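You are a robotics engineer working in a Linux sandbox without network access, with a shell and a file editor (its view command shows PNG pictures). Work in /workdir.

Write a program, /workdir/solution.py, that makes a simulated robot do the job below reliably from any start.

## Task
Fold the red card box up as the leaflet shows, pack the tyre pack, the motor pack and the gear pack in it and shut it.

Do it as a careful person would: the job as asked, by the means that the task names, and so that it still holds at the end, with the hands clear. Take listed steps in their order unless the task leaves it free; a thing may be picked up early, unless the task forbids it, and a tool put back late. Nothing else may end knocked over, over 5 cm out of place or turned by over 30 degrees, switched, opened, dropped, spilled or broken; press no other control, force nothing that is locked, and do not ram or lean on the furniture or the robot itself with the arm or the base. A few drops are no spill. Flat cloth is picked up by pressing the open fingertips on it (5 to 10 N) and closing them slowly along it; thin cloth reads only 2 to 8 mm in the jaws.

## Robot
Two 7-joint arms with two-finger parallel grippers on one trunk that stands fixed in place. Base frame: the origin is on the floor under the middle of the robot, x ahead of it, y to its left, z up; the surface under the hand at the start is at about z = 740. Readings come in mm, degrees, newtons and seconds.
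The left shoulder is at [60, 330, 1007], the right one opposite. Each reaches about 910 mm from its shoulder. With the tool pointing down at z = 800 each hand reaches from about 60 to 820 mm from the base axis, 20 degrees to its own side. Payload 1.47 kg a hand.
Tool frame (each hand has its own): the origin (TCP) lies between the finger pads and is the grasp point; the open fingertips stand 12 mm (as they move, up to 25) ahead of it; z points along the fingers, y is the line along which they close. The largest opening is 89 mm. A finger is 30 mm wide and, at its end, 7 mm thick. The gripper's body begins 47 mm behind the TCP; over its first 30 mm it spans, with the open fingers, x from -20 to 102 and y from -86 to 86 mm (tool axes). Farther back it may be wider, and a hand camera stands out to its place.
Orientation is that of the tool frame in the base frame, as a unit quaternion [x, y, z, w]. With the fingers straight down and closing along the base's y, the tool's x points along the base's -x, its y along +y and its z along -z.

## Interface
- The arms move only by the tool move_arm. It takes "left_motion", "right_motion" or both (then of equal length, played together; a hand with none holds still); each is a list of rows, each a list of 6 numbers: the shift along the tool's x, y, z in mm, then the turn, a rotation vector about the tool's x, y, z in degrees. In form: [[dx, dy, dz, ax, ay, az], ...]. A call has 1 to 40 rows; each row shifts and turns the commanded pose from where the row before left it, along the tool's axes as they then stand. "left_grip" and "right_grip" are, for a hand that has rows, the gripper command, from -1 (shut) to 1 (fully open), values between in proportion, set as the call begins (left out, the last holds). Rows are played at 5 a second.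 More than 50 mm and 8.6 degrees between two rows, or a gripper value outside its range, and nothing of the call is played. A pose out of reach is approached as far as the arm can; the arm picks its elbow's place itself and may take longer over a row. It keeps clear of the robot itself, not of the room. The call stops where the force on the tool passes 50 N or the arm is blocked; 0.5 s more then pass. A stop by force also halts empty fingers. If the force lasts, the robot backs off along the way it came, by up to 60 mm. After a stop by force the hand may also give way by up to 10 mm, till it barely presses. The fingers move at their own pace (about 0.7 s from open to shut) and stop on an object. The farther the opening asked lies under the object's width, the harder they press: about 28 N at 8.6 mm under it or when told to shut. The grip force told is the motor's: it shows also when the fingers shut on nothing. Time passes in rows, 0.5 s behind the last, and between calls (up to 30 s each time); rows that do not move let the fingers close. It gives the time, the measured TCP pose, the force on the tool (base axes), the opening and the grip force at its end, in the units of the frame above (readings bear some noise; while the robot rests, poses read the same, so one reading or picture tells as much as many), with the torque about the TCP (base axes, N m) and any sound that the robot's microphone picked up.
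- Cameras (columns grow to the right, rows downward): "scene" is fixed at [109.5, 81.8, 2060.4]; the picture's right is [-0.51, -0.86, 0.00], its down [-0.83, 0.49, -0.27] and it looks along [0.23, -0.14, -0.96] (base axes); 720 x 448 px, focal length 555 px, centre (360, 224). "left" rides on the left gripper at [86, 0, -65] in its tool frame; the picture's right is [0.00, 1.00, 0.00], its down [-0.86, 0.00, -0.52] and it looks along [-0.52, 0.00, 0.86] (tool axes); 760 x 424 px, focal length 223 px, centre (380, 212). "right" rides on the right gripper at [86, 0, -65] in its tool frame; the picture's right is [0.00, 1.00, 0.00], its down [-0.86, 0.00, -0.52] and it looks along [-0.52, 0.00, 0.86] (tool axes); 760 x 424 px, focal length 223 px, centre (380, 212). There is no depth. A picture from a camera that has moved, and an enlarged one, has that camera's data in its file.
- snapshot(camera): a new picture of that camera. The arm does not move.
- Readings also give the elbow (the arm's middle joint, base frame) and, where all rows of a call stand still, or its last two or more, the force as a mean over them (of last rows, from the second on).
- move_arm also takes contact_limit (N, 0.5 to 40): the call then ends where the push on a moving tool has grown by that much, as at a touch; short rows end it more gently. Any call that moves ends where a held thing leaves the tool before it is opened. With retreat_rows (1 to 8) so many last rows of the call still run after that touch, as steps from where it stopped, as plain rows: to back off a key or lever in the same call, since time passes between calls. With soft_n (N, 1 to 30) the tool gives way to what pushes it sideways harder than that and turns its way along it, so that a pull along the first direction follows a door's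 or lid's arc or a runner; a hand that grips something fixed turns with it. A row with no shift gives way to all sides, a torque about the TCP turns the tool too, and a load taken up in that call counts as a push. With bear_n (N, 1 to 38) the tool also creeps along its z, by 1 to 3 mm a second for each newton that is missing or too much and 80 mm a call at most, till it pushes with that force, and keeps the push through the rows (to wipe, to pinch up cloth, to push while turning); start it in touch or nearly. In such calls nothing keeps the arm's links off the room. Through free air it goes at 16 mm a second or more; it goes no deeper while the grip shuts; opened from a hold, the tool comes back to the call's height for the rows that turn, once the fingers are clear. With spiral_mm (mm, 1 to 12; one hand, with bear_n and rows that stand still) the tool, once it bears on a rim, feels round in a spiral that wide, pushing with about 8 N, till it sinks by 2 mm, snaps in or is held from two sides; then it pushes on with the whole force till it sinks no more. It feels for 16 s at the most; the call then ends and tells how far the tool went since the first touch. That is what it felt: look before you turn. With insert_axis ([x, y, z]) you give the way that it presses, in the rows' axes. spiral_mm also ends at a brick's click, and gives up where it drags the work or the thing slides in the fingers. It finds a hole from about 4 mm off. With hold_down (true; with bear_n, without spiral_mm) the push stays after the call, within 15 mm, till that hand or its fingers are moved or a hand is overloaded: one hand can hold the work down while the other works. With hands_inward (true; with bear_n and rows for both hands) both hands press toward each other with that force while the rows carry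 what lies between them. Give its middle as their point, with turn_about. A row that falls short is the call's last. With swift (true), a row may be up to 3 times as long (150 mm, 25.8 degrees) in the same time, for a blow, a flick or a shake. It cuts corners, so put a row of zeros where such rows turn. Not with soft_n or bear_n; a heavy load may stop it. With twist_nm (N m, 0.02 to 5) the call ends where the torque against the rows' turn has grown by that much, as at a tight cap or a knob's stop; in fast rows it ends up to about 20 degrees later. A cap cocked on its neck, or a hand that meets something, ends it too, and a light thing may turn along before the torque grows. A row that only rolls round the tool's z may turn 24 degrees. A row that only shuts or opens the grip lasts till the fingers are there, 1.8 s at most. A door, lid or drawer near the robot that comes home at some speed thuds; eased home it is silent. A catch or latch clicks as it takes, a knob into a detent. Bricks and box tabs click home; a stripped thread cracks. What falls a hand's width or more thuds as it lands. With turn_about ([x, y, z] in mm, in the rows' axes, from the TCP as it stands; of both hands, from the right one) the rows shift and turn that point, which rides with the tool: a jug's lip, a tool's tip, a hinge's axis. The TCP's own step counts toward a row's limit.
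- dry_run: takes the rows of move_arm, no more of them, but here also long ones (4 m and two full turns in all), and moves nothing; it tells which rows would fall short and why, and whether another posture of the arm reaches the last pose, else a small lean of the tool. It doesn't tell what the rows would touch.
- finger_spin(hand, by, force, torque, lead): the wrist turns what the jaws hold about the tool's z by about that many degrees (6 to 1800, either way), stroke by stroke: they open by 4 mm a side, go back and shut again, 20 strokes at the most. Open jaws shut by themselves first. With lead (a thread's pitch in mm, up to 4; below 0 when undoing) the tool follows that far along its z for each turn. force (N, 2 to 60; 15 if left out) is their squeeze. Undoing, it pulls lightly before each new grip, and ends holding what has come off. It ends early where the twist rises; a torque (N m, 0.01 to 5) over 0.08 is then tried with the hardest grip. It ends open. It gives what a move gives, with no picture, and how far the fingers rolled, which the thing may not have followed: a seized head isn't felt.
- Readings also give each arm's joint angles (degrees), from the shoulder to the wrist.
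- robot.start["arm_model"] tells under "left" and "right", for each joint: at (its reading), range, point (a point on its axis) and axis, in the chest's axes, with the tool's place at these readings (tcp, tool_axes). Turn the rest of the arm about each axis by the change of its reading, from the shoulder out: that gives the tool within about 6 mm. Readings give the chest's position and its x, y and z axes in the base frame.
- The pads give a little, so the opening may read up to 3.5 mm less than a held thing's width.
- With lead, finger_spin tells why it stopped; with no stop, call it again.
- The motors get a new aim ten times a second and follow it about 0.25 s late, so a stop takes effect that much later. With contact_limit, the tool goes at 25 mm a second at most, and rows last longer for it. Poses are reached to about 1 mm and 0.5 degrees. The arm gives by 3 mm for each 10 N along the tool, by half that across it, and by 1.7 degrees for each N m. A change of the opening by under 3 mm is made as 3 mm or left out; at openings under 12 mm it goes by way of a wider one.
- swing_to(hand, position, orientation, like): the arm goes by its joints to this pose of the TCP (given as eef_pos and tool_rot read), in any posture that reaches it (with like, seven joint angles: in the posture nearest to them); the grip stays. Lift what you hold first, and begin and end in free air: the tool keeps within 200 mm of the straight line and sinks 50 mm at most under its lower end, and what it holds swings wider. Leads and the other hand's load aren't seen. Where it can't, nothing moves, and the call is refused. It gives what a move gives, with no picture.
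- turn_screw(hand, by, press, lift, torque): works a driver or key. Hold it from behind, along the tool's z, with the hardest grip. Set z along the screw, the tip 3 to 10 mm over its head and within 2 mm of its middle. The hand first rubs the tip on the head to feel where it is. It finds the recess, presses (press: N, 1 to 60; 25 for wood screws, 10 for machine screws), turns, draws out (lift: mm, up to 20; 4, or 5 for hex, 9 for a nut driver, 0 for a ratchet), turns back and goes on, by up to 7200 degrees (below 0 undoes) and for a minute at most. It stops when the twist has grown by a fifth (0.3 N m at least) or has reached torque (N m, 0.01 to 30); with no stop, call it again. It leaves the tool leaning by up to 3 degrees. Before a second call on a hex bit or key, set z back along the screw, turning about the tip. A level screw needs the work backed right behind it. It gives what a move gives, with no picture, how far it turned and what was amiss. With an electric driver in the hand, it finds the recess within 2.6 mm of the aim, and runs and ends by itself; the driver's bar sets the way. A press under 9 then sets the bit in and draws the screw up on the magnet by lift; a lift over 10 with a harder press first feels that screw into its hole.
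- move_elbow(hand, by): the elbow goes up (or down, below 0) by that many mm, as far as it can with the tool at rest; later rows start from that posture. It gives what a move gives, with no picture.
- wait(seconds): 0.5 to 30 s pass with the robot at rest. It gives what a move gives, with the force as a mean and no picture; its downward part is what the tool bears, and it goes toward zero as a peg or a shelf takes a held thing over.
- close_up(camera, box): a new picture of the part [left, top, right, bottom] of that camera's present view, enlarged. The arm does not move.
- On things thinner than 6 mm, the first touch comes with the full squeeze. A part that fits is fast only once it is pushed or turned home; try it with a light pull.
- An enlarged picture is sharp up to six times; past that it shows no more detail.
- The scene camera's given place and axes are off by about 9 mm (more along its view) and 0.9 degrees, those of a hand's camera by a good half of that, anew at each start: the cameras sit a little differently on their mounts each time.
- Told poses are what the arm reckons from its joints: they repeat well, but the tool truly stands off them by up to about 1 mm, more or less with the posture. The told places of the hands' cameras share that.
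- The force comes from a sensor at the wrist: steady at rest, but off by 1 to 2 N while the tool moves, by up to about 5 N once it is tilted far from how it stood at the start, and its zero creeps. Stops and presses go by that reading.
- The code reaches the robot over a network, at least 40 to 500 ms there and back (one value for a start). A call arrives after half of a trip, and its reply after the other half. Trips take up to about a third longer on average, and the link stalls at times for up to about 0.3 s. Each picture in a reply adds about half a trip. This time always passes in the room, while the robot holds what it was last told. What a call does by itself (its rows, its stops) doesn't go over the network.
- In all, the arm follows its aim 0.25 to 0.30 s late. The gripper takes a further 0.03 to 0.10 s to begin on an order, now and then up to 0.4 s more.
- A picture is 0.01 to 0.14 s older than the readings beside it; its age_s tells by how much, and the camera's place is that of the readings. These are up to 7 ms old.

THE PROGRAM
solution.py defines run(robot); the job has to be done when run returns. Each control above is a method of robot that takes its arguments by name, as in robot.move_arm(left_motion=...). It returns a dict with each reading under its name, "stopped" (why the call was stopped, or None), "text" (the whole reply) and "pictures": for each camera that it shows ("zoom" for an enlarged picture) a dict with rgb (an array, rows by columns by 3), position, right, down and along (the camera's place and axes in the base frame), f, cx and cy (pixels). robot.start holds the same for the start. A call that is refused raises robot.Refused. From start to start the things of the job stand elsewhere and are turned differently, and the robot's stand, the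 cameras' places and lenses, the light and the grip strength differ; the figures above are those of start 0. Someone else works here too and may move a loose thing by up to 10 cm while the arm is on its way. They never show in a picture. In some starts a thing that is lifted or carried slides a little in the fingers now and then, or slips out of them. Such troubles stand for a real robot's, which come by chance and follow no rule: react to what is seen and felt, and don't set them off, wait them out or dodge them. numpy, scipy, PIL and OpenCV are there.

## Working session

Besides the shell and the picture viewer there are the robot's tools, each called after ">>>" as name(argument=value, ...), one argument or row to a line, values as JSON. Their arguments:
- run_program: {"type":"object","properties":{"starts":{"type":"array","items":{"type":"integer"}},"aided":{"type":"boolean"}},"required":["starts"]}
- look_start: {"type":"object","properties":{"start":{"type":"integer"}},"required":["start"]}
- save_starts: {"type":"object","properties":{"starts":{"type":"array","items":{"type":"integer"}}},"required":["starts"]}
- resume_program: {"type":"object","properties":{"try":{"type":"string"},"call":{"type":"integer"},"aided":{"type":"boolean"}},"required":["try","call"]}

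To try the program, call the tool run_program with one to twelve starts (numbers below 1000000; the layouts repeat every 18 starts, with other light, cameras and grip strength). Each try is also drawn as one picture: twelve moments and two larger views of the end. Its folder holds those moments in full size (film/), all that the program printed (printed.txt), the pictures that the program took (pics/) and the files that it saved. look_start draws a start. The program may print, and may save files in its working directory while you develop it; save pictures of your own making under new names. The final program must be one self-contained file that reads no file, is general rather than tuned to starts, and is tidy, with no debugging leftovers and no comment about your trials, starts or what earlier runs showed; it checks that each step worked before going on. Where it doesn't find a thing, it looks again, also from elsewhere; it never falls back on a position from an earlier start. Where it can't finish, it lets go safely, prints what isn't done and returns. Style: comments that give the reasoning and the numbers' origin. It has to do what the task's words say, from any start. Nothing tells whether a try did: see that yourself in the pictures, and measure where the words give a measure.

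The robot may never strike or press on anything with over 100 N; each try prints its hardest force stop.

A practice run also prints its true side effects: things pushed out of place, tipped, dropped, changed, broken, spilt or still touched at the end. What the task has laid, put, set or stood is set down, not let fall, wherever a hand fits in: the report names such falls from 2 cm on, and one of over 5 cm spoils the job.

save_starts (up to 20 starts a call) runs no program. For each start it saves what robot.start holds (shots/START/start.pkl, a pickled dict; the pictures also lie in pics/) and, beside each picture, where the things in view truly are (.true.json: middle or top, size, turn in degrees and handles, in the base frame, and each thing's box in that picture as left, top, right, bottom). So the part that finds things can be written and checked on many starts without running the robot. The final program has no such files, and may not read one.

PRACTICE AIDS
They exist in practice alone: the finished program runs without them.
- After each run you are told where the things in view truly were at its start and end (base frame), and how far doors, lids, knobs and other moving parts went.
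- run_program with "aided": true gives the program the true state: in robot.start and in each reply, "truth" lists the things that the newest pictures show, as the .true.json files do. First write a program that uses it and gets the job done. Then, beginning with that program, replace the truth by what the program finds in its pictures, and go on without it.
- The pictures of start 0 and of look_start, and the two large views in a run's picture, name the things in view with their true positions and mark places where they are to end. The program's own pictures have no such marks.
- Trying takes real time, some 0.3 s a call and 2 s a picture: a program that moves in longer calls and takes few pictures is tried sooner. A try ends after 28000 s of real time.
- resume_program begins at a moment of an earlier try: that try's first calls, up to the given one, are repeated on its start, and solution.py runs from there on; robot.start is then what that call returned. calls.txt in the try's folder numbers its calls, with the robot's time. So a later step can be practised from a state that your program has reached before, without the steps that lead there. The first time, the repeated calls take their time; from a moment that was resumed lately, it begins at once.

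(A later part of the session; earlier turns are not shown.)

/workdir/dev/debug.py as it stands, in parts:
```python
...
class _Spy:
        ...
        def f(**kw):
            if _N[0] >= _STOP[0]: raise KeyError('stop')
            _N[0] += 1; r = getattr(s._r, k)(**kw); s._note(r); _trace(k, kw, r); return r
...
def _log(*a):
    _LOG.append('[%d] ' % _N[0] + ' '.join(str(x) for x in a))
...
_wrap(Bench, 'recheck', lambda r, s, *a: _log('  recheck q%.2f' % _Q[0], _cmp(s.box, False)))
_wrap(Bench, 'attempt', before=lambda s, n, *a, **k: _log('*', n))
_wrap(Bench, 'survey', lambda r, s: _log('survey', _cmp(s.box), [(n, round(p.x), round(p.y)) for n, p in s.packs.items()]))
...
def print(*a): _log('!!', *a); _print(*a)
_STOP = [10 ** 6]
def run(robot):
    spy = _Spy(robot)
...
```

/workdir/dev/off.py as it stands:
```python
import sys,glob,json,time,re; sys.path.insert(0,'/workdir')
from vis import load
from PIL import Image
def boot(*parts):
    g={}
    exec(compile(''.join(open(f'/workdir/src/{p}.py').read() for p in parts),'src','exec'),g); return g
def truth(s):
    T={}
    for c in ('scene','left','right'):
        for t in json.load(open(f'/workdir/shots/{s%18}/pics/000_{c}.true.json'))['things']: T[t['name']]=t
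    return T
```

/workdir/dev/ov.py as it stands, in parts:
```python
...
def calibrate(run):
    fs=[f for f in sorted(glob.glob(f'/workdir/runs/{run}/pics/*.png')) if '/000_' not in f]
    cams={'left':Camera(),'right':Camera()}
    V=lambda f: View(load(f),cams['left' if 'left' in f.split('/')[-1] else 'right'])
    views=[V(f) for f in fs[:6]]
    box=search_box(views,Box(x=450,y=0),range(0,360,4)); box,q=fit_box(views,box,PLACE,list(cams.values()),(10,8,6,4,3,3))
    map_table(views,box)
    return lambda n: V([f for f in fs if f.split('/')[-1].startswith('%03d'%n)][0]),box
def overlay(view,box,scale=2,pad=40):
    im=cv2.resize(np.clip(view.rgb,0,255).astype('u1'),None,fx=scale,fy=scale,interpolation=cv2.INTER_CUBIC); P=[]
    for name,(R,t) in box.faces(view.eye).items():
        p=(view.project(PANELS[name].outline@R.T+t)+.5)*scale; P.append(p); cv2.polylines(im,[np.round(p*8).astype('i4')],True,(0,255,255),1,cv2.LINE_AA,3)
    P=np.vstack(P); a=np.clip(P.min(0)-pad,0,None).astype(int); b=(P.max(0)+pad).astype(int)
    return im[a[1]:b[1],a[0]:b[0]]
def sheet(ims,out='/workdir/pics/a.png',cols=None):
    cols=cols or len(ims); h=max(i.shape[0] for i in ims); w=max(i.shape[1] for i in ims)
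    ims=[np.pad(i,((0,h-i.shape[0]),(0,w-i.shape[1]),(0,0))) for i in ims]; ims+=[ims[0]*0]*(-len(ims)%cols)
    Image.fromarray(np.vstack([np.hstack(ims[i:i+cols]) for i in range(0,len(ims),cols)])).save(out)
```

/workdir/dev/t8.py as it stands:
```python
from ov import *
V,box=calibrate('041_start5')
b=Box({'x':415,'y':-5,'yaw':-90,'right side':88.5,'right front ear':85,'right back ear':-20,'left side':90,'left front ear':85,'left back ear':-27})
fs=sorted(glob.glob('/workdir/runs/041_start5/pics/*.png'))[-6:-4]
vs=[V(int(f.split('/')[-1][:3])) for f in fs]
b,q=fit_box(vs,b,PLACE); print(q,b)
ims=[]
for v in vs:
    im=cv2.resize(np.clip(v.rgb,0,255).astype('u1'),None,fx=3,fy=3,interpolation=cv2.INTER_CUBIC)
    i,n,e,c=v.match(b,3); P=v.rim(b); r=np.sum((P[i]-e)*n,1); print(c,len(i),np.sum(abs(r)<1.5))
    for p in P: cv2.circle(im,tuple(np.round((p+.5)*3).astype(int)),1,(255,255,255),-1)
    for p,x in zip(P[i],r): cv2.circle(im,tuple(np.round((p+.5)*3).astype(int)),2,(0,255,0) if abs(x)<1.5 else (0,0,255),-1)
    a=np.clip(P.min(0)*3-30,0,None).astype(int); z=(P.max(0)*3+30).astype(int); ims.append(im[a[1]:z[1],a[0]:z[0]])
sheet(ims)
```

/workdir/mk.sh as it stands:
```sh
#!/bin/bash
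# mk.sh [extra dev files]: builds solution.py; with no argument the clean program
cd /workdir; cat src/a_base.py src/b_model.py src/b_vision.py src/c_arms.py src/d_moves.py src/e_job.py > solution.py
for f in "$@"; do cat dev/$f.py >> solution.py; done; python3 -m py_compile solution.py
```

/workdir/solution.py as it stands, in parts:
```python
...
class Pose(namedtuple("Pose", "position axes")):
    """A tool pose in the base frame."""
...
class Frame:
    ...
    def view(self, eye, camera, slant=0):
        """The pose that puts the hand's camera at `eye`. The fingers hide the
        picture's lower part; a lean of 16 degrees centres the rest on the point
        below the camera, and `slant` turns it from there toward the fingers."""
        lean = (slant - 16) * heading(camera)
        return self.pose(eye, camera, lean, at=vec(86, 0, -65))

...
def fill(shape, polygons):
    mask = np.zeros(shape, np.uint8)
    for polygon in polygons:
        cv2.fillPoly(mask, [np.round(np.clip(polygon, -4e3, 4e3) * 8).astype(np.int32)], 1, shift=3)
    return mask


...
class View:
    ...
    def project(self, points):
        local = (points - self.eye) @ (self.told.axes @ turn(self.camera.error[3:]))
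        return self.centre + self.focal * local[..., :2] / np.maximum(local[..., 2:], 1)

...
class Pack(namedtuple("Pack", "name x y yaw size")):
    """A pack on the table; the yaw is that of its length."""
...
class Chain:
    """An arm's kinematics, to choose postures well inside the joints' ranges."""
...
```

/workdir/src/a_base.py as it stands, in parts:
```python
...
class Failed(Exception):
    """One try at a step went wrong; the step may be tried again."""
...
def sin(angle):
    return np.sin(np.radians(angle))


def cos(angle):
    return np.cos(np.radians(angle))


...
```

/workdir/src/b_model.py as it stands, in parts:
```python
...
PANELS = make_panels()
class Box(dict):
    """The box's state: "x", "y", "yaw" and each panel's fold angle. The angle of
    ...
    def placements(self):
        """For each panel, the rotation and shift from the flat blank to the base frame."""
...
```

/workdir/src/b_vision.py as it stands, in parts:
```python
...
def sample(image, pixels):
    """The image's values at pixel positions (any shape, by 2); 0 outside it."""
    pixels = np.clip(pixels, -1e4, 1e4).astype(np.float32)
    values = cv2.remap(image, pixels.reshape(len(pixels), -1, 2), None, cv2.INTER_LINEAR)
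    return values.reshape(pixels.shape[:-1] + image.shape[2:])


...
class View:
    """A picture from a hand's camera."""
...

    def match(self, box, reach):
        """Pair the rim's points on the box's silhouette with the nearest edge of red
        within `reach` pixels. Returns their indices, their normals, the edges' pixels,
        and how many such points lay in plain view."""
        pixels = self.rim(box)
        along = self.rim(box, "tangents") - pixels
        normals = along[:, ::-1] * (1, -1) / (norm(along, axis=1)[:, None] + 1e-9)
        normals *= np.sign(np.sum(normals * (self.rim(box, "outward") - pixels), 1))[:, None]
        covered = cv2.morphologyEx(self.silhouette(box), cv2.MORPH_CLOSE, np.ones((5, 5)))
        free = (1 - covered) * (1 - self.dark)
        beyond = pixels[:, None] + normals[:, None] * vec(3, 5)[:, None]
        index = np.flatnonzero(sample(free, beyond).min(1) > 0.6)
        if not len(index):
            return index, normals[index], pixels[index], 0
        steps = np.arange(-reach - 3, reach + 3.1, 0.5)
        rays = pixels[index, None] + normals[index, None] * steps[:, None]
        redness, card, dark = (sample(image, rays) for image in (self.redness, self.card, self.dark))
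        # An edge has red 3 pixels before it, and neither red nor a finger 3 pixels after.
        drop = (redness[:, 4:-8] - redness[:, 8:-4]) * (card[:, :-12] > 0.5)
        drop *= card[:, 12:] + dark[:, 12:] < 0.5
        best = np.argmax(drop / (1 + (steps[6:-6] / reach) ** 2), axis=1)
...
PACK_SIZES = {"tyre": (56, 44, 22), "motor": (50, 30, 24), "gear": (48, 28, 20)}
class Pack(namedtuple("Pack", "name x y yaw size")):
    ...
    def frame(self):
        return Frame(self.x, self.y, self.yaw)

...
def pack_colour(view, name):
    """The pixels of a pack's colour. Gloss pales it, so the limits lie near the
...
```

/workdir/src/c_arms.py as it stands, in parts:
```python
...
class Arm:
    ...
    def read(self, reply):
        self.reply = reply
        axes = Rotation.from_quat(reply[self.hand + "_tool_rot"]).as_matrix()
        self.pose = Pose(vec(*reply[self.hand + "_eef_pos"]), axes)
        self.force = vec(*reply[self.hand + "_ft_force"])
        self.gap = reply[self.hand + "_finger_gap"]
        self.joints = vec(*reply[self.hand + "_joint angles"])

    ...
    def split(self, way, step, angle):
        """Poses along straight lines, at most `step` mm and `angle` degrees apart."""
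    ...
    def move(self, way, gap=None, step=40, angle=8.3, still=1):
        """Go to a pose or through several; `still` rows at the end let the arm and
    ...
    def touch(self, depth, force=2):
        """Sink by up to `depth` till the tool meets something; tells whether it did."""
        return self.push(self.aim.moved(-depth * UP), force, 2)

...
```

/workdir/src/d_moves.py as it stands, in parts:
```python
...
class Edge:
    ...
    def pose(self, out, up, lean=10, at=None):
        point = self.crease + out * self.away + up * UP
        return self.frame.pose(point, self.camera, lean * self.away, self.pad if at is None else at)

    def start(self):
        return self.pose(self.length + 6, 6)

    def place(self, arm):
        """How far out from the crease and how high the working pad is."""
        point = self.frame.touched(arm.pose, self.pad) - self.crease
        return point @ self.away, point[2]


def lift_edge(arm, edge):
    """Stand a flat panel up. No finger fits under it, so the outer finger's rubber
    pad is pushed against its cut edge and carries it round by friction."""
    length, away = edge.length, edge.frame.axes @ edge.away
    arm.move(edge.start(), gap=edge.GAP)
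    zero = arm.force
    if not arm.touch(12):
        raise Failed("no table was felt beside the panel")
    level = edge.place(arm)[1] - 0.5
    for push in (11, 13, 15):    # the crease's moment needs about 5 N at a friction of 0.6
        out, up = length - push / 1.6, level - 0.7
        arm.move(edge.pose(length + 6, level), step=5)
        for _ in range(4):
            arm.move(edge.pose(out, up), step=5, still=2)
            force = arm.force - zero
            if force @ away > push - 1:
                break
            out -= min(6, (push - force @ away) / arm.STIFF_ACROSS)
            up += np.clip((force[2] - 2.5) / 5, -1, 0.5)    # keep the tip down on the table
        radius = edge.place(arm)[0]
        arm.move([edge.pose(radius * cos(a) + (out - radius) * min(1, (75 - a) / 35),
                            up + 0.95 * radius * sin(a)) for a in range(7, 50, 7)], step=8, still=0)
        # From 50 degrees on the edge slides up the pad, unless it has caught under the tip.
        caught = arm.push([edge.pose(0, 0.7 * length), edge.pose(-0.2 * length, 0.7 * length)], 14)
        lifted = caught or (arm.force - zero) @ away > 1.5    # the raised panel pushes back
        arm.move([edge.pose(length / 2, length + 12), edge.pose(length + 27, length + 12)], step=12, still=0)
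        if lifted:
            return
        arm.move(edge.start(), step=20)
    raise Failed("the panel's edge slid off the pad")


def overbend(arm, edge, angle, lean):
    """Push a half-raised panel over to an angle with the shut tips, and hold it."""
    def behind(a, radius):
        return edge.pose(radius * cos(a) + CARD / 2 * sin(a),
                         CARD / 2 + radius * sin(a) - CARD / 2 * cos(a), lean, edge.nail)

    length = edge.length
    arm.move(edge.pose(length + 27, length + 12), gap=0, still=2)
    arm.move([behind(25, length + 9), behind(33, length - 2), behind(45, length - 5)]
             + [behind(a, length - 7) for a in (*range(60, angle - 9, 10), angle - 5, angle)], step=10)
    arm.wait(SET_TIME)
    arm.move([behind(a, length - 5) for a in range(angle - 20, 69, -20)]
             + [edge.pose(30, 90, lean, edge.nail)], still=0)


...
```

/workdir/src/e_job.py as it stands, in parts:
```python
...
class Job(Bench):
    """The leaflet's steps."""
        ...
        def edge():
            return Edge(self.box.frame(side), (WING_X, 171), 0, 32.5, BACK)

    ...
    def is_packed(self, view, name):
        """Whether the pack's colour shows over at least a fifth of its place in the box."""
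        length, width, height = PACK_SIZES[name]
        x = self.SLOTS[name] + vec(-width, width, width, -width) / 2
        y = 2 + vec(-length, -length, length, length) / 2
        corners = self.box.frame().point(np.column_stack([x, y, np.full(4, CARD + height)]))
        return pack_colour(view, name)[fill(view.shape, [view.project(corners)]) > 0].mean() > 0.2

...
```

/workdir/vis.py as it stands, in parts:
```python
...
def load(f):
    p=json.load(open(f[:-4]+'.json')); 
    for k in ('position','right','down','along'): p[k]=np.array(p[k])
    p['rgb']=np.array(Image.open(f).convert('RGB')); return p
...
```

View /workdir/pics/a.png

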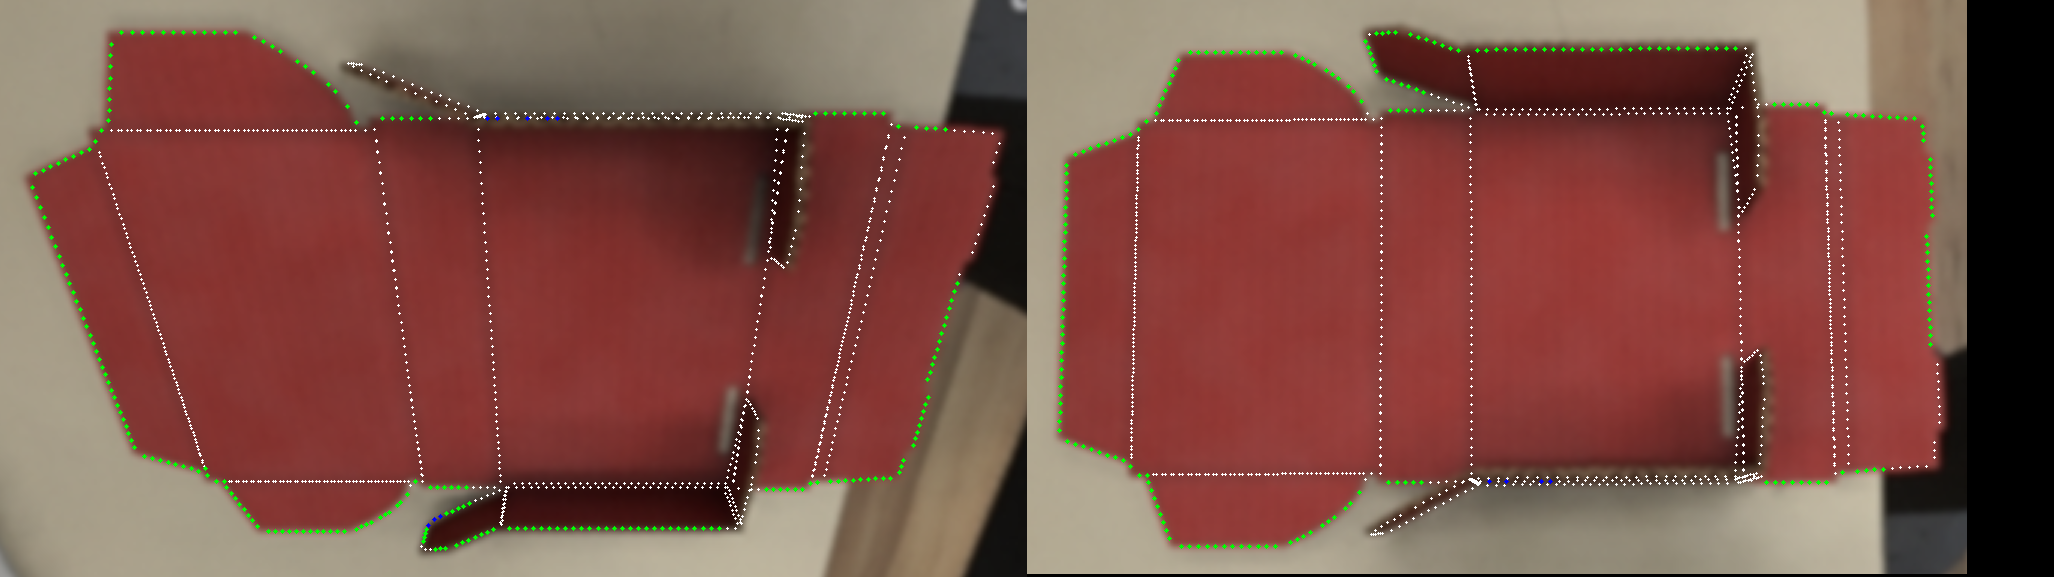

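```bash
cd /workdir && python3 - <<'E'
p='src/d_moves.py'; s=open(p).read()
a=s.index("def lift_edge"); b=s.index("def overbend")
s=s[:a]+'''def lift_edge(arm, edge):
    """Stand a flat panel up. No finger fits under it, so the outer finger's rubber
    pad is pushed against its cut edge and carries it round by friction. That leaves
    it some 25 degrees up; a second pass gets the tip well under it and pushes on."""
    length, away = edge.length, edge.frame.axes @ edge.away
    arm.move(edge.start(), gap=edge.GAP)
    zero = arm.force
    if not arm.touch(12):
        raise Failed("no table was felt beside the panel")
    level, raised = edge.place(arm)[1] - 0.5, False
    for push in (11, 11, 13, 13, 15, 15):    # the crease resists with about 5 N
        out, up = length - push / 1.6, level - 0.7
        arm.move(edge.pose(length + 6, level), step=5)
        for _ in range(4):
            arm.move(edge.pose(out, up), step=5, still=2)
            force = arm.force - zero
            if force @ away > push - 1.5:
                break
            out -= min(6, (push - force @ away) / arm.STIFF_ACROSS)
            up += np.clip((force[2] - 2.5) / 5, -1, 0.5)    # keep the tip down on the table
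        radius = edge.place(arm)[0]
        arm.move([edge.pose(radius * cos(a) + (out - radius) * min(1, (75 - a) / 35),
                            up + 0.95 * radius * sin(a)) for a in range(7, 50, 7)], step=8, still=2)
        carried = (arm.force - zero) @ away > 1.5    # the raised panel pushes back
        if carried and raised:
            arm.push([edge.pose(0, 0.68 * length), edge.pose(-0.2 * length, 0.68 * length)], 14)
            arm.move([edge.pose(length / 2, length + 12), edge.pose(length + 27, length + 12)], step=12)
            return
        raised = carried
        arm.move([edge.pose(length + 8, 0.7 * length), edge.start()], step=12, still=0)
    raise Failed("the panel's edge slid off the pad")


'''+s[b:]
open(p,'w').write(s)
p='src/b_vision.py'; s=open(p).read()
s=s.replace('''        index = np.flatnonzero(sample(free, beyond).min(1) > 0.6)
''','''        index = np.flatnonzero((sample(free, beyond).min(1) > 0.6) & self.broadside(box))
''')
s=s.replace('''    def match(self, box, reach):''','''    def broadside(self, box):
        """Which of the rim's points are on a panel that is not seen edge on; such a
        panel shows only its brown cut edge."""
        rays = [(self.eye - PANELS[name].rim @ rotation.T - shift, rotation[:, 2])
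                for name, (rotation, shift) in box.placements().items()]
        return np.concatenate([abs(ray @ normal) > 0.15 * norm(ray, axis=1) for ray, normal in rays])

    def match(self, box, reach):''')
open(p,'w').write(s)
E
./mk.sh debug; python3 dev/t8.py | cut -c1-100
```

```text
0.8102836879432624 {'x': np.float64(414.1749272176422), 'y': np.float64(-6.030821535132327), 'yaw': 
286 236 228
279 233 229
```

>>> run_program(
  starts=[5],
  aided=true,
)

```text
start 5: the program ran to its end; ended at 1191 s after 501 calls; force stops 0; side effects: none; picture: runs/042_start5/film.png
truly, at the start (base frame, mm): red card box middle [422.0, 102.0, 741.0], turned -90.0 degrees; tyre pack middle [435.0, -186.0, 751.0], turned -72.0 degrees; red card box inside top [424.0, 102.0, 743.0], turned -90.0 degrees; motor pack middle [506.0, 319.0, 752.0], turned 82.0 degrees; gear pack middle [587.0, 300.0, 750.0], turned -127.0 degrees; red card box right side middle [421.0, -5.0, 741.0], turned to 0.0 degrees (shut 90.0, open 0.0); red card box right back ear middle [503.0, -5.0, 741.0], turned to 0.0 degrees (shut 90.0, open 0.0); red card box right front ear middle [337.0, -4.0, 741.0], turned to -0.0 degrees (shut 90.0, open 0.0); red card box right lid wing middle [583.0, 4.0, 741.0], turned to 0.0 degrees (shut 90.0, open 0.0); red card box back wall middle [504.0, 102.0, 741.0], turned to -0.0 degrees (shut 90.0, open 0.0); red card box front wall middle [340.0, 103.0, 741.0], turned to -0.0 degrees (shut 90.0, open 0.0); red card box lid middle [581.0, 101.0, 741.0], turned to -0.0 degrees (shut 90.0, open 0.0); scrap tray middle [520.0, 450.0, 751.0], turned -93.0 degrees; red card box wall top middle [316.0, 103.0, 741.0], turned to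 -0.0 degrees (shut 90.0, open 0.0); red thumb nut middle [540.0, 587.0, 791.0], turned -90.0 degrees; red card box inner wall middle [292.0, 103.0, 741.0], turned to -0.0 degrees (shut 90.0, open 0.0)
truly, at the end (base frame, mm): red card box middle [417.0, 0.0, 741.0], turned -90.0 degrees; tyre pack middle [419.0, -41.0, 754.0], turned -1.0 degrees; red card box inside top [419.0, 0.0, 743.0], turned -90.0 degrees; motor pack middle [418.0, 3.0, 755.0], turned 0.0 degrees; gear pack middle [419.0, 45.0, 753.0], turned 180.0 degrees; scrap tray middle [520.0, 450.0, 751.0], turned -93.0 degrees; red thumb nut middle [540.0, 587.0, 791.0], turned -90.0 degrees; red card box left side middle [418.0, 86.0, 762.0], turned to 90.3 degrees (shut 90.0, open 0.0); red card box right side middle [417.0, -87.0, 762.0], turned to 90.1 degrees (shut 90.0, open 0.0); drive gear middle [540.0, 628.0, 764.0], turned -84.0 degrees; red card box left lid wing middle [545.0, 80.0, 818.0], turned to 96.8 degrees (shut 90.0, open 0.0); red card box right lid wing middle [545.0, -81.0, 818.0], turned to 95.9 degrees (shut 90.0, open 0.0); gearbox cover middle [540.0, 655.0, 767.0], turned -90.0 degrees; red card box left back ear middle [477.0, 63.0, 762.0], turned to 86.0 degrees (shut 90.0, open 0.0); red card box right back ear middle [477.0, -63.0, 762.0], turned to 85.8 degrees (shut 90.0, open 0.0)
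truly, parts that move: red card box right side turns from 90 (shut) to 0 (open) degrees: 0 at the start, 0 to 147.1 on the way, 90.1 at the end; red card box right back ear turns from 90 (shut) to 0 (open) degrees: 0 at the start, -30.7 to 145.3 on the way, 85.8 at the end; red card box right front ear turns from 90 (shut) to 0 (open) degrees: -0 at the start, -30.7 to 145.2 on the way, 89.5 at the end; red card box right lid wing turns from 90 (shut) to 0 (open) degrees: 0 at the start, 0 to 160.5 on the way, 95.9 at the end; red card box back wall turns from 90 (shut) to 0 (open) degrees: -0 at the start, -0.5 to 87.5 on the way, 40.7 at the end; red card box front wall turns from 90 (shut) to 0 (open) degrees: -0 at the start, -0 to 90.7 on the way, 89.3 at the end; red card box lid turns from 90 (shut) to 0 (open) degrees: -0 at the start, -0.1 to 2 on the way, -0 at the end; red card box wall top turns from 90 (shut) to 0 (open) degrees: -0 at the start, -0 to 97.9 on the way, 81.3 at the end
Stopped: the gear pack could not be put in. Not done: put the gear pack in, shut the lid.
```

```bash
cd /workdir; awk -F'[][]' '$2>=20' runs/042_start5/log.txt | grep -v "press\|recheck" | cut -c1-220
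```

```text
[21]   took tyre right gap 55.2 [ 433.9 -186.1  109.1] err [-1.1 -0.1  0.1]
[25]   put tyre [ 436. -208.    0.] true ([437.0, -208.0, 751.0], 0.0, 0)
[25] * folding the right side
[58]   look q0.94 422 104 269 err [-1.   1.  -0.5] Rsi=88 Rfrea=-16 Rbaea=-15
[58] * sliding the box
[73]   look q0.94 417 -0 270 err [-0.5  0.6 -0.2] Rsi=87 Rfrea=-16 Rbaea=-15
[73] * folding the left side
[105]   look q0.87 416 -3 270 err [-0.6 -0.4 -0.2] Rsi=88 Rfrea=-16 Rbaea=-16 Lsi=90 Lfrea=-24 Lbaea=-27(-24)
[105] * folding the right front ear
[129]   look q0.84 417 -4 270 err [-1.   0.3 -0.5] Rsi=87 Rfrea=86 Rbaea=-15 Lsi=90 Lfrea=-24 Lbaea=-25
[129] * folding the left front ear
[153]   look q0.84 418 -4 270 err [-0.2  0.   0.3] Rsi=86 Rfrea=86 Rbaea=-16 Lsi=90 Lfrea=86 Lbaea=-26(-24)
[153] * starting the front wall
[170]   look q0.84 418 -4 270 err [-0.5  0.5  0.2] fron=21 Rsi=87 Rfrea=86 Rbaea=-15 Lsi=89 Lfrea=85 Lbaea=-25
[170] * locking the front wall
[184]     stop stopped in row 5 (right hand): the held thing left the tool; the commanded pose is now the
[186]     stop stopped in row 4 (right hand): the held thing left the tool; the commanded pose is now the
[187]     stop stopped in row 1 (right hand): the held thing left the tool; the commanded pose is now the
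[195]     heard click, click
[207]   look q0.82 418 -5 270 err [-0.7  0.3 -0.2] fron=86(89) top=31(81) inne=103(98) Rsi=89 Rfrea=86(90) Rbaea=-15 Lsi=90 Lfrea=85(90) Lbaea=-24
[207] * folding the right back ear
[231]   look q0.79 418 -5 270 err [-0.2  0.4 -0.4] fron=89 top=80 inne=99 Rsi=89 Rfrea=86(90) Rbaea=86 Lsi=91 Lfrea=85(90) Lbaea=-24
[231] * folding the left back ear
[255]   look q0.73 419 -5 270 err [-0.5 -0.1 -0.4] fron=89 top=80 inne=99 Rsi=89 Rfrea=86(90) Rbaea=85 Lsi=91 Lfrea=85(90) Lbaea=86
[255] * folding the back wall
[272]   look q0.90 372 -0 270 err [ 0.   1.  -0.5] floo=45 fron=89 top=80 inne=99 Rsi=90 Rfrea=84(90) Rbaea=86 Lsi=92 Lfrea=84(90) Lbaea=86
[272] * folding the flap
[303]   look q0.86 367 8 268 err [ 0.   0.7 -0.5] floo=41 fron=89 top=80 inne=99 flap=49 Rsi=90 Rfrea=84(90) Rbaea=86 Lsi=91 Lfrea=84(90) Lbaea=85
[303] * folding the right wing
[337]   look q0.80 368 8 268 err [-0.4  0.7 -0.6] floo=41 fron=89 top=80 inne=99 flap=49 Rsi=91 Rfrea=84(90) Rbaea=86 Rwi=96 Lsi=92 Lfrea=84(90) Lbaea=85
[337] * folding the left wing
[343]     poor fit 0.67 368 7 269 err [-1.4 -0.1 -0.3]
[371]   look q0.79 367 6 269 err [ 0.2 -0.5 -0.5] floo=41 fron=89 top=80 inne=99 flap=48(51) Rsi=91 Rfrea=84(90) Rbaea=86 Rwi=96 Lsi=92 Lfrea=84(90) Lbaea=85 Lwi=97
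[371] * standing the box on its floor
[386]   look q0.74 417 -0 270 err [ 0.  -0.  -0.1] floo=-0 fron=89 top=80 inne=99 back=40 flap=50 Rsi=90 Rfrea=79(90) Rbaea=86 Rwi=95 Lsi=91 Lfrea=84(90) Lbaea=85 Lwi=97
[392]   took tyre right gap 55.2 [ 436.4 -207.8  180.5] err [-0.6  0.2  0.5]
[396]   put tyre [418.9 -42.  359.9] true ([419.0, -41.0, 754.0], -1.0, 0)
[402]   look q0.76 417 0 270 err [-0.1  0.  -0. ] floo=0 fron=89 top=80 inne=99 back=40 flap=50 Rsi=90 Rfrea=78(90) Rbaea=86 Rwi=95 Lsi=91 Lfrea=84(90) Lbaea=85 Lwi=97
[411]   took motor left gap 50.0 [502.9 319.7  79.7] err [-3.1  0.7 -0.3]
[415]   put motor [418.9   6.  360. ] true ([418.0, 3.0, 755.0], 0.0, 0)
[421]     poor fit 0.70 417 -1 270 err [-0.  -1.1  0. ]
[421]     poor fit 0.68 417 -1 270 err [ 0.1 -1.1 -0. ]
[426]   look q0.81 417 0 270 err [-0.5  0.2 -0.2] floo=0 fron=89 top=80 inne=99 back=40 flap=50 Rsi=90 Rfrea=79(90) Rbaea=86 Rwi=94 Lsi=91 Lfrea=80(90) Lbaea=85 Lwi=97
[434]   took gear left gap 48.0 [586.8 299.5  52.8] err [-0.2  0.5 -0.2]
[438]   put gear [418.6  48.2 359.8] true ([419.0, 48.0, 753.0], -180.0, 0)
[444]   look q0.72 417 -1 270 err [-0.  -0.5 -0.2] floo=0 fron=89 top=80 inne=99 back=40 flap=49 Rsi=90 Rfrea=79(90) Rbaea=86 Rwi=95 Lsi=91 Lfrea=79(90) Lbaea=85 Lwi=97
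[452]   took gear left gap 48.0 [418.5  51.2   0.1] err [0.5 3.2 0.1]
[456]   put gear [419.1  47.5 359.8] true ([419.0, 44.0, 753.0], 180.0, 0)
[462]   look q0.75 417 -1 270 err [-0.4 -0.9 -0.1] floo=0 fron=89 top=80 inne=99 back=40 flap=48(51) Rsi=91 Rfrea=79(90) Rbaea=86 Rwi=95 Lsi=91 Lfrea=79(90) Lbaea=85 Lwi=97
[470]   took gear left gap 48.0 [417.8  40.8 179.6] err [-0.2 -3.2 -0.4]
[474]   put gear [418.7  47.1 359.9] true ([418.0, 50.0, 753.0], -180.0, 0)
[480]   look q0.75 417 -0 270 err [-0.2 -0.5 -0.2] floo=0 fron=89 top=80 inne=99 back=40 flap=48 Rsi=90 Rfrea=79(90) Rbaea=86 Rwi=95 Lsi=90 Lfrea=79(90) Lbaea=85 Lwi=97
[488]   took gear left gap 48.0 [418.8  53.5  -0.3] err [ 0.8  3.5 -0.3]
[492]   put gear [418.9  47.5 359.8] true ([419.0, 45.0, 753.0], 180.0, 0)
[498]   look q0.74 417 -1 270 err [-0.4 -0.8 -0.1] floo=0 fron=89 top=80 inne=99 back=40 flap=48(51) Rsi=90 Rfrea=79(90) Rbaea=86 Rwi=95 Lsi=90 Lfrea=79(90) Lbaea=85 Lwi=97
[500] !! Stopped: the gear pack could not be put in. Not done: put the gear pack in, shut the lid.
[501] end t=1191
```

```bash
cd /workdir && cat > dev/t8.py <<'E'
from ov import *
V,box=calibrate('042_start5')
fs=sorted(glob.glob('/workdir/runs/042_start5/pics/*.png'))[-3:]
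vs=[V(int(f.split('/')[-1][:3])) for f in fs]
b=Box({'x':417,'y':0,'yaw':-90,'right side':90,'right front ear':90,'right back ear':86,'left side':90,'left front ear':90,'left back ear':86,'front':89,'top':81,'inner':98,'back':40,'flap':50,'left wing':97,'right wing':96})
ims=[overlay(v,b,2) for v in vs]
v=vs[-1]; m=np.dstack([pack_colour(v,n) for n in PACK_SIZES])*255.
w=View(load(fs[-1]),v.camera); w.rgb=m; ims.append(overlay(w,b,2))
sheet(ims,cols=2)
E
python3 dev/t8.py
```

```text
(no output)
```

View /workdir/pics/a.png

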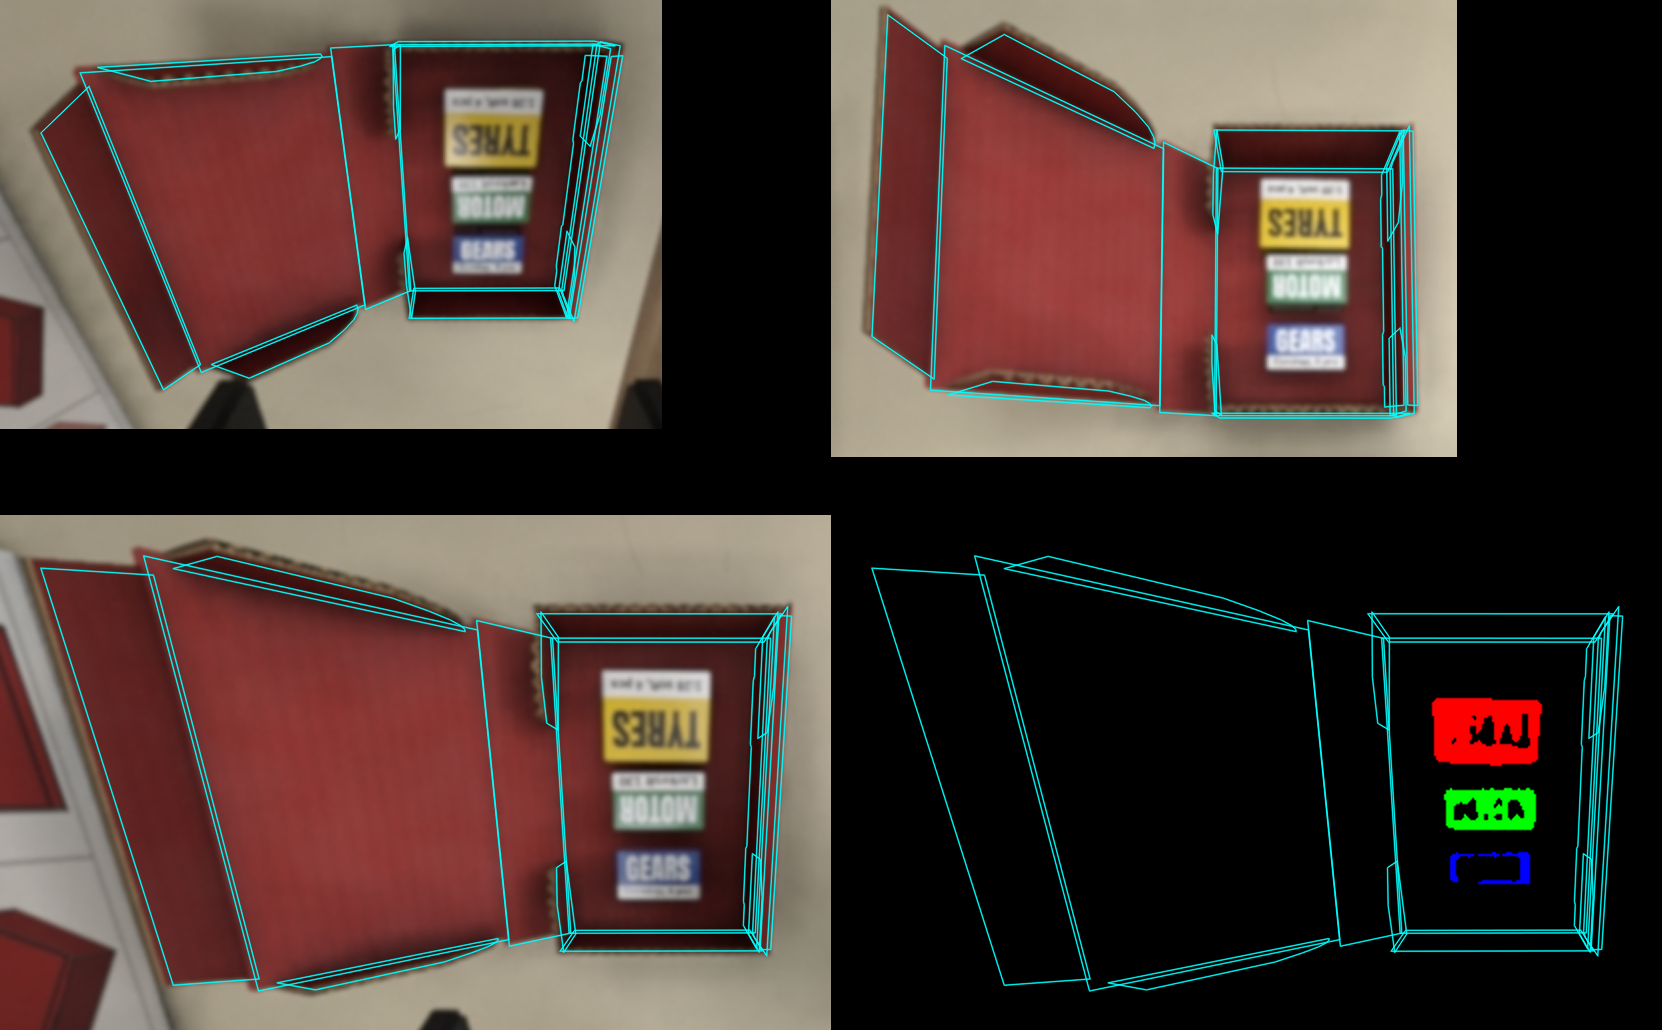

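```bash
cd /workdir && python3 - <<'E'
p='src/e_job.py'; s=open(p).read()
s=s.replace('''"""Whether the pack's colour shows over at least a fifth of its place in the box."""''','''"""Whether most of the red floor is hidden at the pack's place in the box."""''')
s=s.replace("return pack_colour(view, name)[fill(view.shape, [view.project(corners)]) > 0].mean() > 0.2","return view.card[fill(view.shape, [view.project(corners)]) > 0].mean() < 0.4")
open(p,'w').write(s)
p='dev/debug.py'; s=open(p).read()
s=s.replace("_STOP = [10 ** 6]\n",'''_STOP = [10 ** 6]; _FROM = [None]; _UNTIL = [None]
import pickle as _pk_, base64 as _b64, zlib as _z
def _dump(job, name):
    d = {k: v for k, v in job.__dict__.items() if k not in ('right', 'left', 'arms', 'packs', 'robot')}
    d = {k: ('Box', dict(v)) if isinstance(v, Box) else v for k, v in d.items()}
    arms = {a.hand: dict(chain={k: tuple(v) if k == 'tool' else v for k, v in a.chain.__dict__.items()}, cam=a.camera.__dict__, aim=tuple(a.aim)) for a in job.arms.values()}
    open('state_%03d.b64' % _N[0], 'w').write(_b64.b64encode(_z.compress(_pk_.dumps((name, _N[0], d, {n: tuple(p) for n, p in job.packs.items()}, arms)))).decode())
_steps = Job.steps
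def _steps2(job):
    skip = None
    if _FROM[0]:
        skip, _N[0], d, packs, arms = _pk_.loads(_z.decompress(_b64.b64decode(_FROM[0])))
        job.__dict__.update({k: Box(v[1]) if isinstance(v, tuple) and v[:1] == ('Box',) else v for k, v in d.items()})
        job.packs = {n: Pack(*p) for n, p in packs.items()}
        for a in job.arms.values():
            t = arms[a.hand]; a.chain.__dict__.update(t['chain']); a.chain.tool = Pose(*a.chain.tool); a.camera.__dict__.update(t['cam']); a.aim = Pose(*t['aim'])
    for name, f in _steps(job):
        if name == _UNTIL[0]: return
        if skip and name != skip: continue
        skip = None
        yield name, lambda name=name, f=f: (_dump(job, name), _log('==', name), f())
Job.steps = _steps2
_chain = Chain.__init__
Chain.__init__ = lambda s, st, h: None if _FROM[0] else _chain(s, st, h)
''')
s=s.replace("before=lambda s, n, *a, **k: _log('*', n))","before=lambda s, n, *a, **k: None)")
open(p,'w').write(s)
E
cat > rs.sh <<'E'
#!/bin/bash
# rs.sh run call [until]: debug build that resumes from a saved state
cd /workdir; ./mk.sh debug $4; echo "_FROM[0]='$(cat runs/$1/state_$(printf %03d $2).b64)'" >> solution.py
[ -n "$3" ] && echo "_UNTIL[0]='$3'" >> solution.py; true
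E
chmod +x rs.sh; ./mk.sh debug
```

```text
(no output)
```

>>> run_program(
  starts=[5],
  aided=true,
)

```text
start 5: the program ran to its end; ended at 1282 s after 542 calls; force stops 0; side effects: none; picture: runs/043_start5/film.png
truly, at the start (base frame, mm): red card box middle [422.0, 102.0, 741.0], turned -90.0 degrees; tyre pack middle [435.0, -186.0, 751.0], turned -72.0 degrees; red card box inside top [424.0, 102.0, 743.0], turned -90.0 degrees; motor pack middle [506.0, 319.0, 752.0], turned 82.0 degrees; gear pack middle [587.0, 300.0, 750.0], turned -127.0 degrees; red card box right side middle [421.0, -5.0, 741.0], turned to 0.0 degrees (shut 90.0, open 0.0); red card box right back ear middle [503.0, -5.0, 741.0], turned to 0.0 degrees (shut 90.0, open 0.0); red card box right front ear middle [337.0, -4.0, 741.0], turned to -0.0 degrees (shut 90.0, open 0.0); red card box right lid wing middle [583.0, 4.0, 741.0], turned to 0.0 degrees (shut 90.0, open 0.0); red card box back wall middle [504.0, 102.0, 741.0], turned to -0.0 degrees (shut 90.0, open 0.0); red card box front wall middle [340.0, 103.0, 741.0], turned to -0.0 degrees (shut 90.0, open 0.0); red card box lid middle [581.0, 101.0, 741.0], turned to -0.0 degrees (shut 90.0, open 0.0); scrap tray middle [520.0, 450.0, 751.0], turned -93.0 degrees; red card box wall top middle [316.0, 103.0, 741.0], turned to -0.0 degrees (shut 90.0, open 0.0); red thumb nut middle [540.0, 587.0, 791.0], turned -90.0 degrees; red card box inner wall middle [292.0, 103.0, 741.0], turned to -0.0 degrees (shut 90.0, open 0.0)
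truly, at the end (base frame, mm): red card box middle [411.0, 1.0, 741.0], turned -90.0 degrees; tyre pack middle [413.0, -40.0, 754.0], turned 0.0 degrees; red card box inside top [413.0, 1.0, 743.0], turned -90.0 degrees; motor pack middle [412.0, 4.0, 755.0], turned -1.0 degrees; gear pack middle [413.0, 49.0, 753.0], turned 180.0 degrees; scrap tray middle [520.0, 450.0, 751.0], turned -93.0 degrees; red thumb nut middle [540.0, 587.0, 791.0], turned -90.0 degrees; red card box left side middle [411.0, 88.0, 762.0], turned to 90.0 degrees (shut 90.0, open 0.0); red card box left lid wing middle [416.0, 82.0, 768.0], turned to 96.4 degrees (shut 90.0, open 0.0); red card box right side middle [411.0, -85.0, 762.0], turned to 90.0 degrees (shut 90.0, open 0.0); red card box right lid wing middle [415.0, -79.0, 768.0], turned to 95.5 degrees (shut 90.0, open 0.0); drive gear middle [540.0, 628.0, 764.0], turned -84.0 degrees; gearbox cover middle [540.0, 655.0, 767.0], turned -90.0 degrees; red card box left back ear middle [470.0, 64.0, 762.0], turned to 89.3 degrees (shut 90.0, open 0.0); red card box right back ear middle [469.0, -62.0, 762.0], turned to 89.3 degrees (shut 90.0, open 0.0); red card box wall top middle [353.0, 2.0, 783.0], turned to 81.2 degrees (shut 90.0, open 0.0)
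truly, parts that move: red card box right side turns from 90 (shut) to 0 (open) degrees: 0 at the start, 0 to 149.1 on the way, 90 at the end; red card box right back ear turns from 90 (shut) to 0 (open) degrees: 0 at the start, -39.4 to 145 on the way, 89.3 at the end; red card box right front ear turns from 90 (shut) to 0 (open) degrees: -0 at the start, -39.5 to 144.9 on the way, 89.5 at the end; red card box right lid wing turns from 90 (shut) to 0 (open) degrees: 0 at the start, 0 to 161.2 on the way, 95.5 at the end; red card box back wall turns from 90 (shut) to 0 (open) degrees: -0 at the start, -0.5 to 90.6 on the way, 86.9 at the end; red card box front wall turns from 90 (shut) to 0 (open) degrees: -0 at the start, -0 to 90.7 on the way, 89.3 at the end; red card box lid turns from 90 (shut) to 0 (open) degrees: -0 at the start, -0.1 to 92.8 on the way, 92.8 at the end; red card box wall top turns from 90 (shut) to 0 (open) degrees: -0 at the start, -0 to 98.5 on the way, 81.2 at the end
packing the tyre pack: it is not where it was
packing the tyre pack: it is not where it was
packing the motor pack: the fingers missed it
packing the gear pack: it slipped out of the fingers
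```

```bash
cd /workdir; grep "!!\|poor\|stop\|heard" runs/043_start5/log.txt | cut -c1-120; tail -12 runs/043_start5/log.txt | cut -c1-220; N=$(grep "== shut" runs/043_start5/log.txt | tr -d '[' | cut -d']' -f1); awk -v n=$N '$1>n' runs/043_start5/trace.txt | cut -c1-200
```

```text
[196]     heard click, click
[390] !! packing the tyre pack: it is not where it was
[402] !! packing the tyre pack: it is not where it was
[435] !! packing the motor pack: the fingers missed it
[469]     stop stopped in row 17 (left hand): the held thing left the tool; the commanded pose is now the
[480] !! packing the gear pack: it slipped out of the fingers
[468]   took gear left gap 48.0 [586.6 299.4  52.9] err [-0.4 -0.6 -0.1]
[469]     stop stopped in row 17 (left hand): the held thing left the tool; the commanded pose is now the
[480] !! packing the gear pack: it slipped out of the fingers
[485]   look q0.70 417 -1 270 err [ 0.2 -0.6 -0.1] floo=0 fron=89 top=80 inne=99 back=40 flap=48(50) Rsi=90 Rfrea=79(90) Rbaea=85 Rwi=95 Lsi=90 Lfrea=79(90) Lbaea=85 Lwi=98
[493]   took gear left gap 48.0 [418.5 142.9   0.8] err [ 0.5 -0.1 -0.2]
[497]   put gear [419.3  47.4 359.9] true ([419.0, 47.0, 753.0], 180.0, 0)
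[503]   look q0.74 417 -1 270 err [-0.2 -0.6 -0.2] floo=0 fron=89 top=80 inne=99 back=40 flap=48(50) Rsi=91 Rfrea=79(90) Rbaea=85 Rwi=96 Lsi=90 Lfrea=79(90) Lbaea=85 Lwi=97
[505] == shut the lid
[508]   recheck q0.83 416 -0 270 err [-1.1 -0.1 -0.2]
[511]   press right [-1.8  0.  12.7] z 64.2
[542]   look q0.81 410 1 270 err [-0.9  0.1 -0.2] floo=0 fron=89 top=80 inne=99 back=84(87) lid=95 flap=90(86) Rsi=93(90) Rfrea=78(90) Rbaea=85(89) Rwi=96 Lsi=91 Lfrea=79(90) Lbaea=85(89) Lwi=98
[542] end t=1282
506 swing l L[633.7 33.4 190.7] F[0. 0.2 -0.4] g88.8
507 swing r R[343.3 -31.1 190.1] F[-0.3 0.4 -0.7] g88.8
509 move_ r R[343.2 -30.9 78.8] F[0.1 0.6 -0.1] g0.0
510 move_ r R[345.4 -29.9 64.8] F[-2.2 -3.3 12.8] g0.0 recabo=(418, 1, -90, 0) typa=(420, -40, 0, 0) mopa=(420, 3, -1, 0) gepa=(420, 47, 180, 0) fron=91
511 move_ r R[343.6 -30.2 64.2] F[-1.8 0. 12.7] g0.0 gepa=(420, 48, 180, 0) fron=90
512 move_ l L[633.7 34.3 103.2] F[0.5 -0.1 -0.5] g0.0 R[343.6 -30.2 64.2] F[-1.6 0.1 12.4] g0.0
513 move_ l L[508.6 34.2 159.9] F[0.5 0.2 -1.1] g0.0 R[343.5 -30.2 64.2] F[-1.8 -0.1 12.3] g0.0 recabo=(419, 1, -90, 0) Rbaea=89 lid=5 flap=51
514 move_ l L[431.3 34.3 105.7] F[1.5 0.2 0.2] g0.0 R[343.6 -30.1 64.1] F[-1.7 0.1 12.1] g0.0 lid=57 Lbaea=90 flap=50
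515 move_ r R[342.4 -32.9 88. ] F[-2.3 -0.7 0. ] g0.0 recabo=(419, 1, -89, 0) typa=(422, -40, 1, 0) mopa=(421, 3, 1, 0) gepa=(420, 48, -179, 0) back=91 fron=89 lid=56 flap=36
516 move_ r R[303. -32.2 138. ] F[-0.2 0.9 -0.2] g0.0 recabo=(418, 2, -88, 0) typa=(422, -40, 2, 0) mopa=(420, 4, 1, 0) gepa=(419, 49, -179, 0) lid=57 flap=39
517 swing r R[356.4 -24.1 174.7] F[-0.2 0.6 -0.1] g0.0 typa=(421, -39, 2, 0) gepa=(418, 49, -178, 0)
518 move_ r R[356.1 -24.7 144.8] F[0. 0.3 0.1] g24.0 mopa=(419, 4, 1, 0)
519 move_ r R[354.8 -24.6 123.1] F[0.3 0.8 1.5] g23.6 lid=58 flap=53
520 move_ l L[516.1 -25. 56.4] F[0. -0.2 -0.7] g70.4 typa=(421, -40, 2, 0) Rbaea=90 back=90 flap=55
521 move_ l L[493.8 -25.3 57.4] F[2.4 -0.7 0.4] g70.4 recabo=(415, 1, -89, 0) typa=(418, -40, 1, 0) mopa=(417, 4, 0, 0) gepa=(416, 48, -179, 0) back=91 lid=57 flap=60
522 move_ r R[353.5 -24.5 114.9] F[-1. 0.6 1.6] g24.0 typa=(417, -40, 1, 0) mopa=(416, 4, 0, 0) gepa=(416, 49, -180, 0) lid=60 flap=68
523 move_ r R[353.9 -24.6 107.1] F[-2.3 1.6 1.7] g24.0 lid=62 flap=76
524 move_ r R[355. -24.7 100.7] F[-3.1 2. 2. ] g24.0 mopa=(417, 3, 0, 0) gepa=(416, 48, -180, 0) back=90 lid=65 flap=84
525 move_ r R[356.8 -25. 94.4] F[-3.6 2.4 1.8] g24.4 lid=68 flap=92
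526 move_ r L[494.6 -25.1 56.9] F[4.2 -2.3 -1.1] g70.4 R[359.1 -24.5 90.4] F[-4.5 2.1 2.1] g24.4 recabo=(416, 2, -89, 0) typa=(418, -40, 1, 0) mopa=(417, 4, 0, 0) gepa=(416, 49, -180, 0) lid=70 flap=9
527 move_ r L[494.4 -25.1 56.9] F[3.9 -1.9 -1.3] g70.4 R[357.9 -24.7 84.2] F[-3.6 2.5 1.3] g24.4 lid=72 flap=100
528 move_ r L[494.5 -25.1 56.9] F[4.3 -1.8 -1.3] g70.4 R[358.1 -24.9 80.5] F[-4.9 2. 1.9] g24.4 lid=74
529 move_ r L[494.4 -25. 56.9] F[3.9 -1.9 -1. ] g70.4 R[357.4 -24.9 75.8] F[-4. 2. 1.5] g24.4 lid=76
530 move_ r R[361.3 -24.4 81.1] F[-0.2 0. 2.3] g24.0 recabo=(412, 1, -90, 0) typa=(413, -40, 0, 0) mopa=(413, 3, -1, 0) gepa=(413, 48, 180, 0) Rbaea=89 back=86 lid=82 Lbaea=89 flap=91
531 move_ l L[531.5 -25.2 169.5] F[0.2 0. -0.5] g70.4 recabo=(411, 1, -90, 0) lid=83
532 move_ l L[530.8 -25.4 190. ] F[0.1 0.3 -0.8] g70.4
533 swing l L[339.8 380. 284.8] F[0.4 0.1 -0.3] g70.4
534 move_ r R[367.7 -24.7 69.5] F[-1.5 -1.3 6. ] g24.0 mopa=(412, 3, -1, 0) gepa=(412, 48, 180, 0) back=87 lid=93 flap=86
535 wait R[368.2 -24.4 69.5] F[-1.4 -1.5 6.3] g24.4 mopa=(412, 4, -1, 0) gepa=(413, 49, 180, 0)
536 move_ r R[367.4 -24.9 190.1] F[-0.1 0.9 -1.3] g24.0 Lwi=96
537 swing r R[443. 12.5 236.3] F[-0.1 0.4 -1.3] g24.0
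538 move_ r R[443.1 12.8 236.2] F[-0.1 1. -1. ] g88.8
540 swing r R[443.4 -144.9 197.5] F[-0.3 0.4 -1.2] g88.8
542 swing r R[339.8 -379.9 284.9] F[-0.2 0.8 -1.1] g88.8
```

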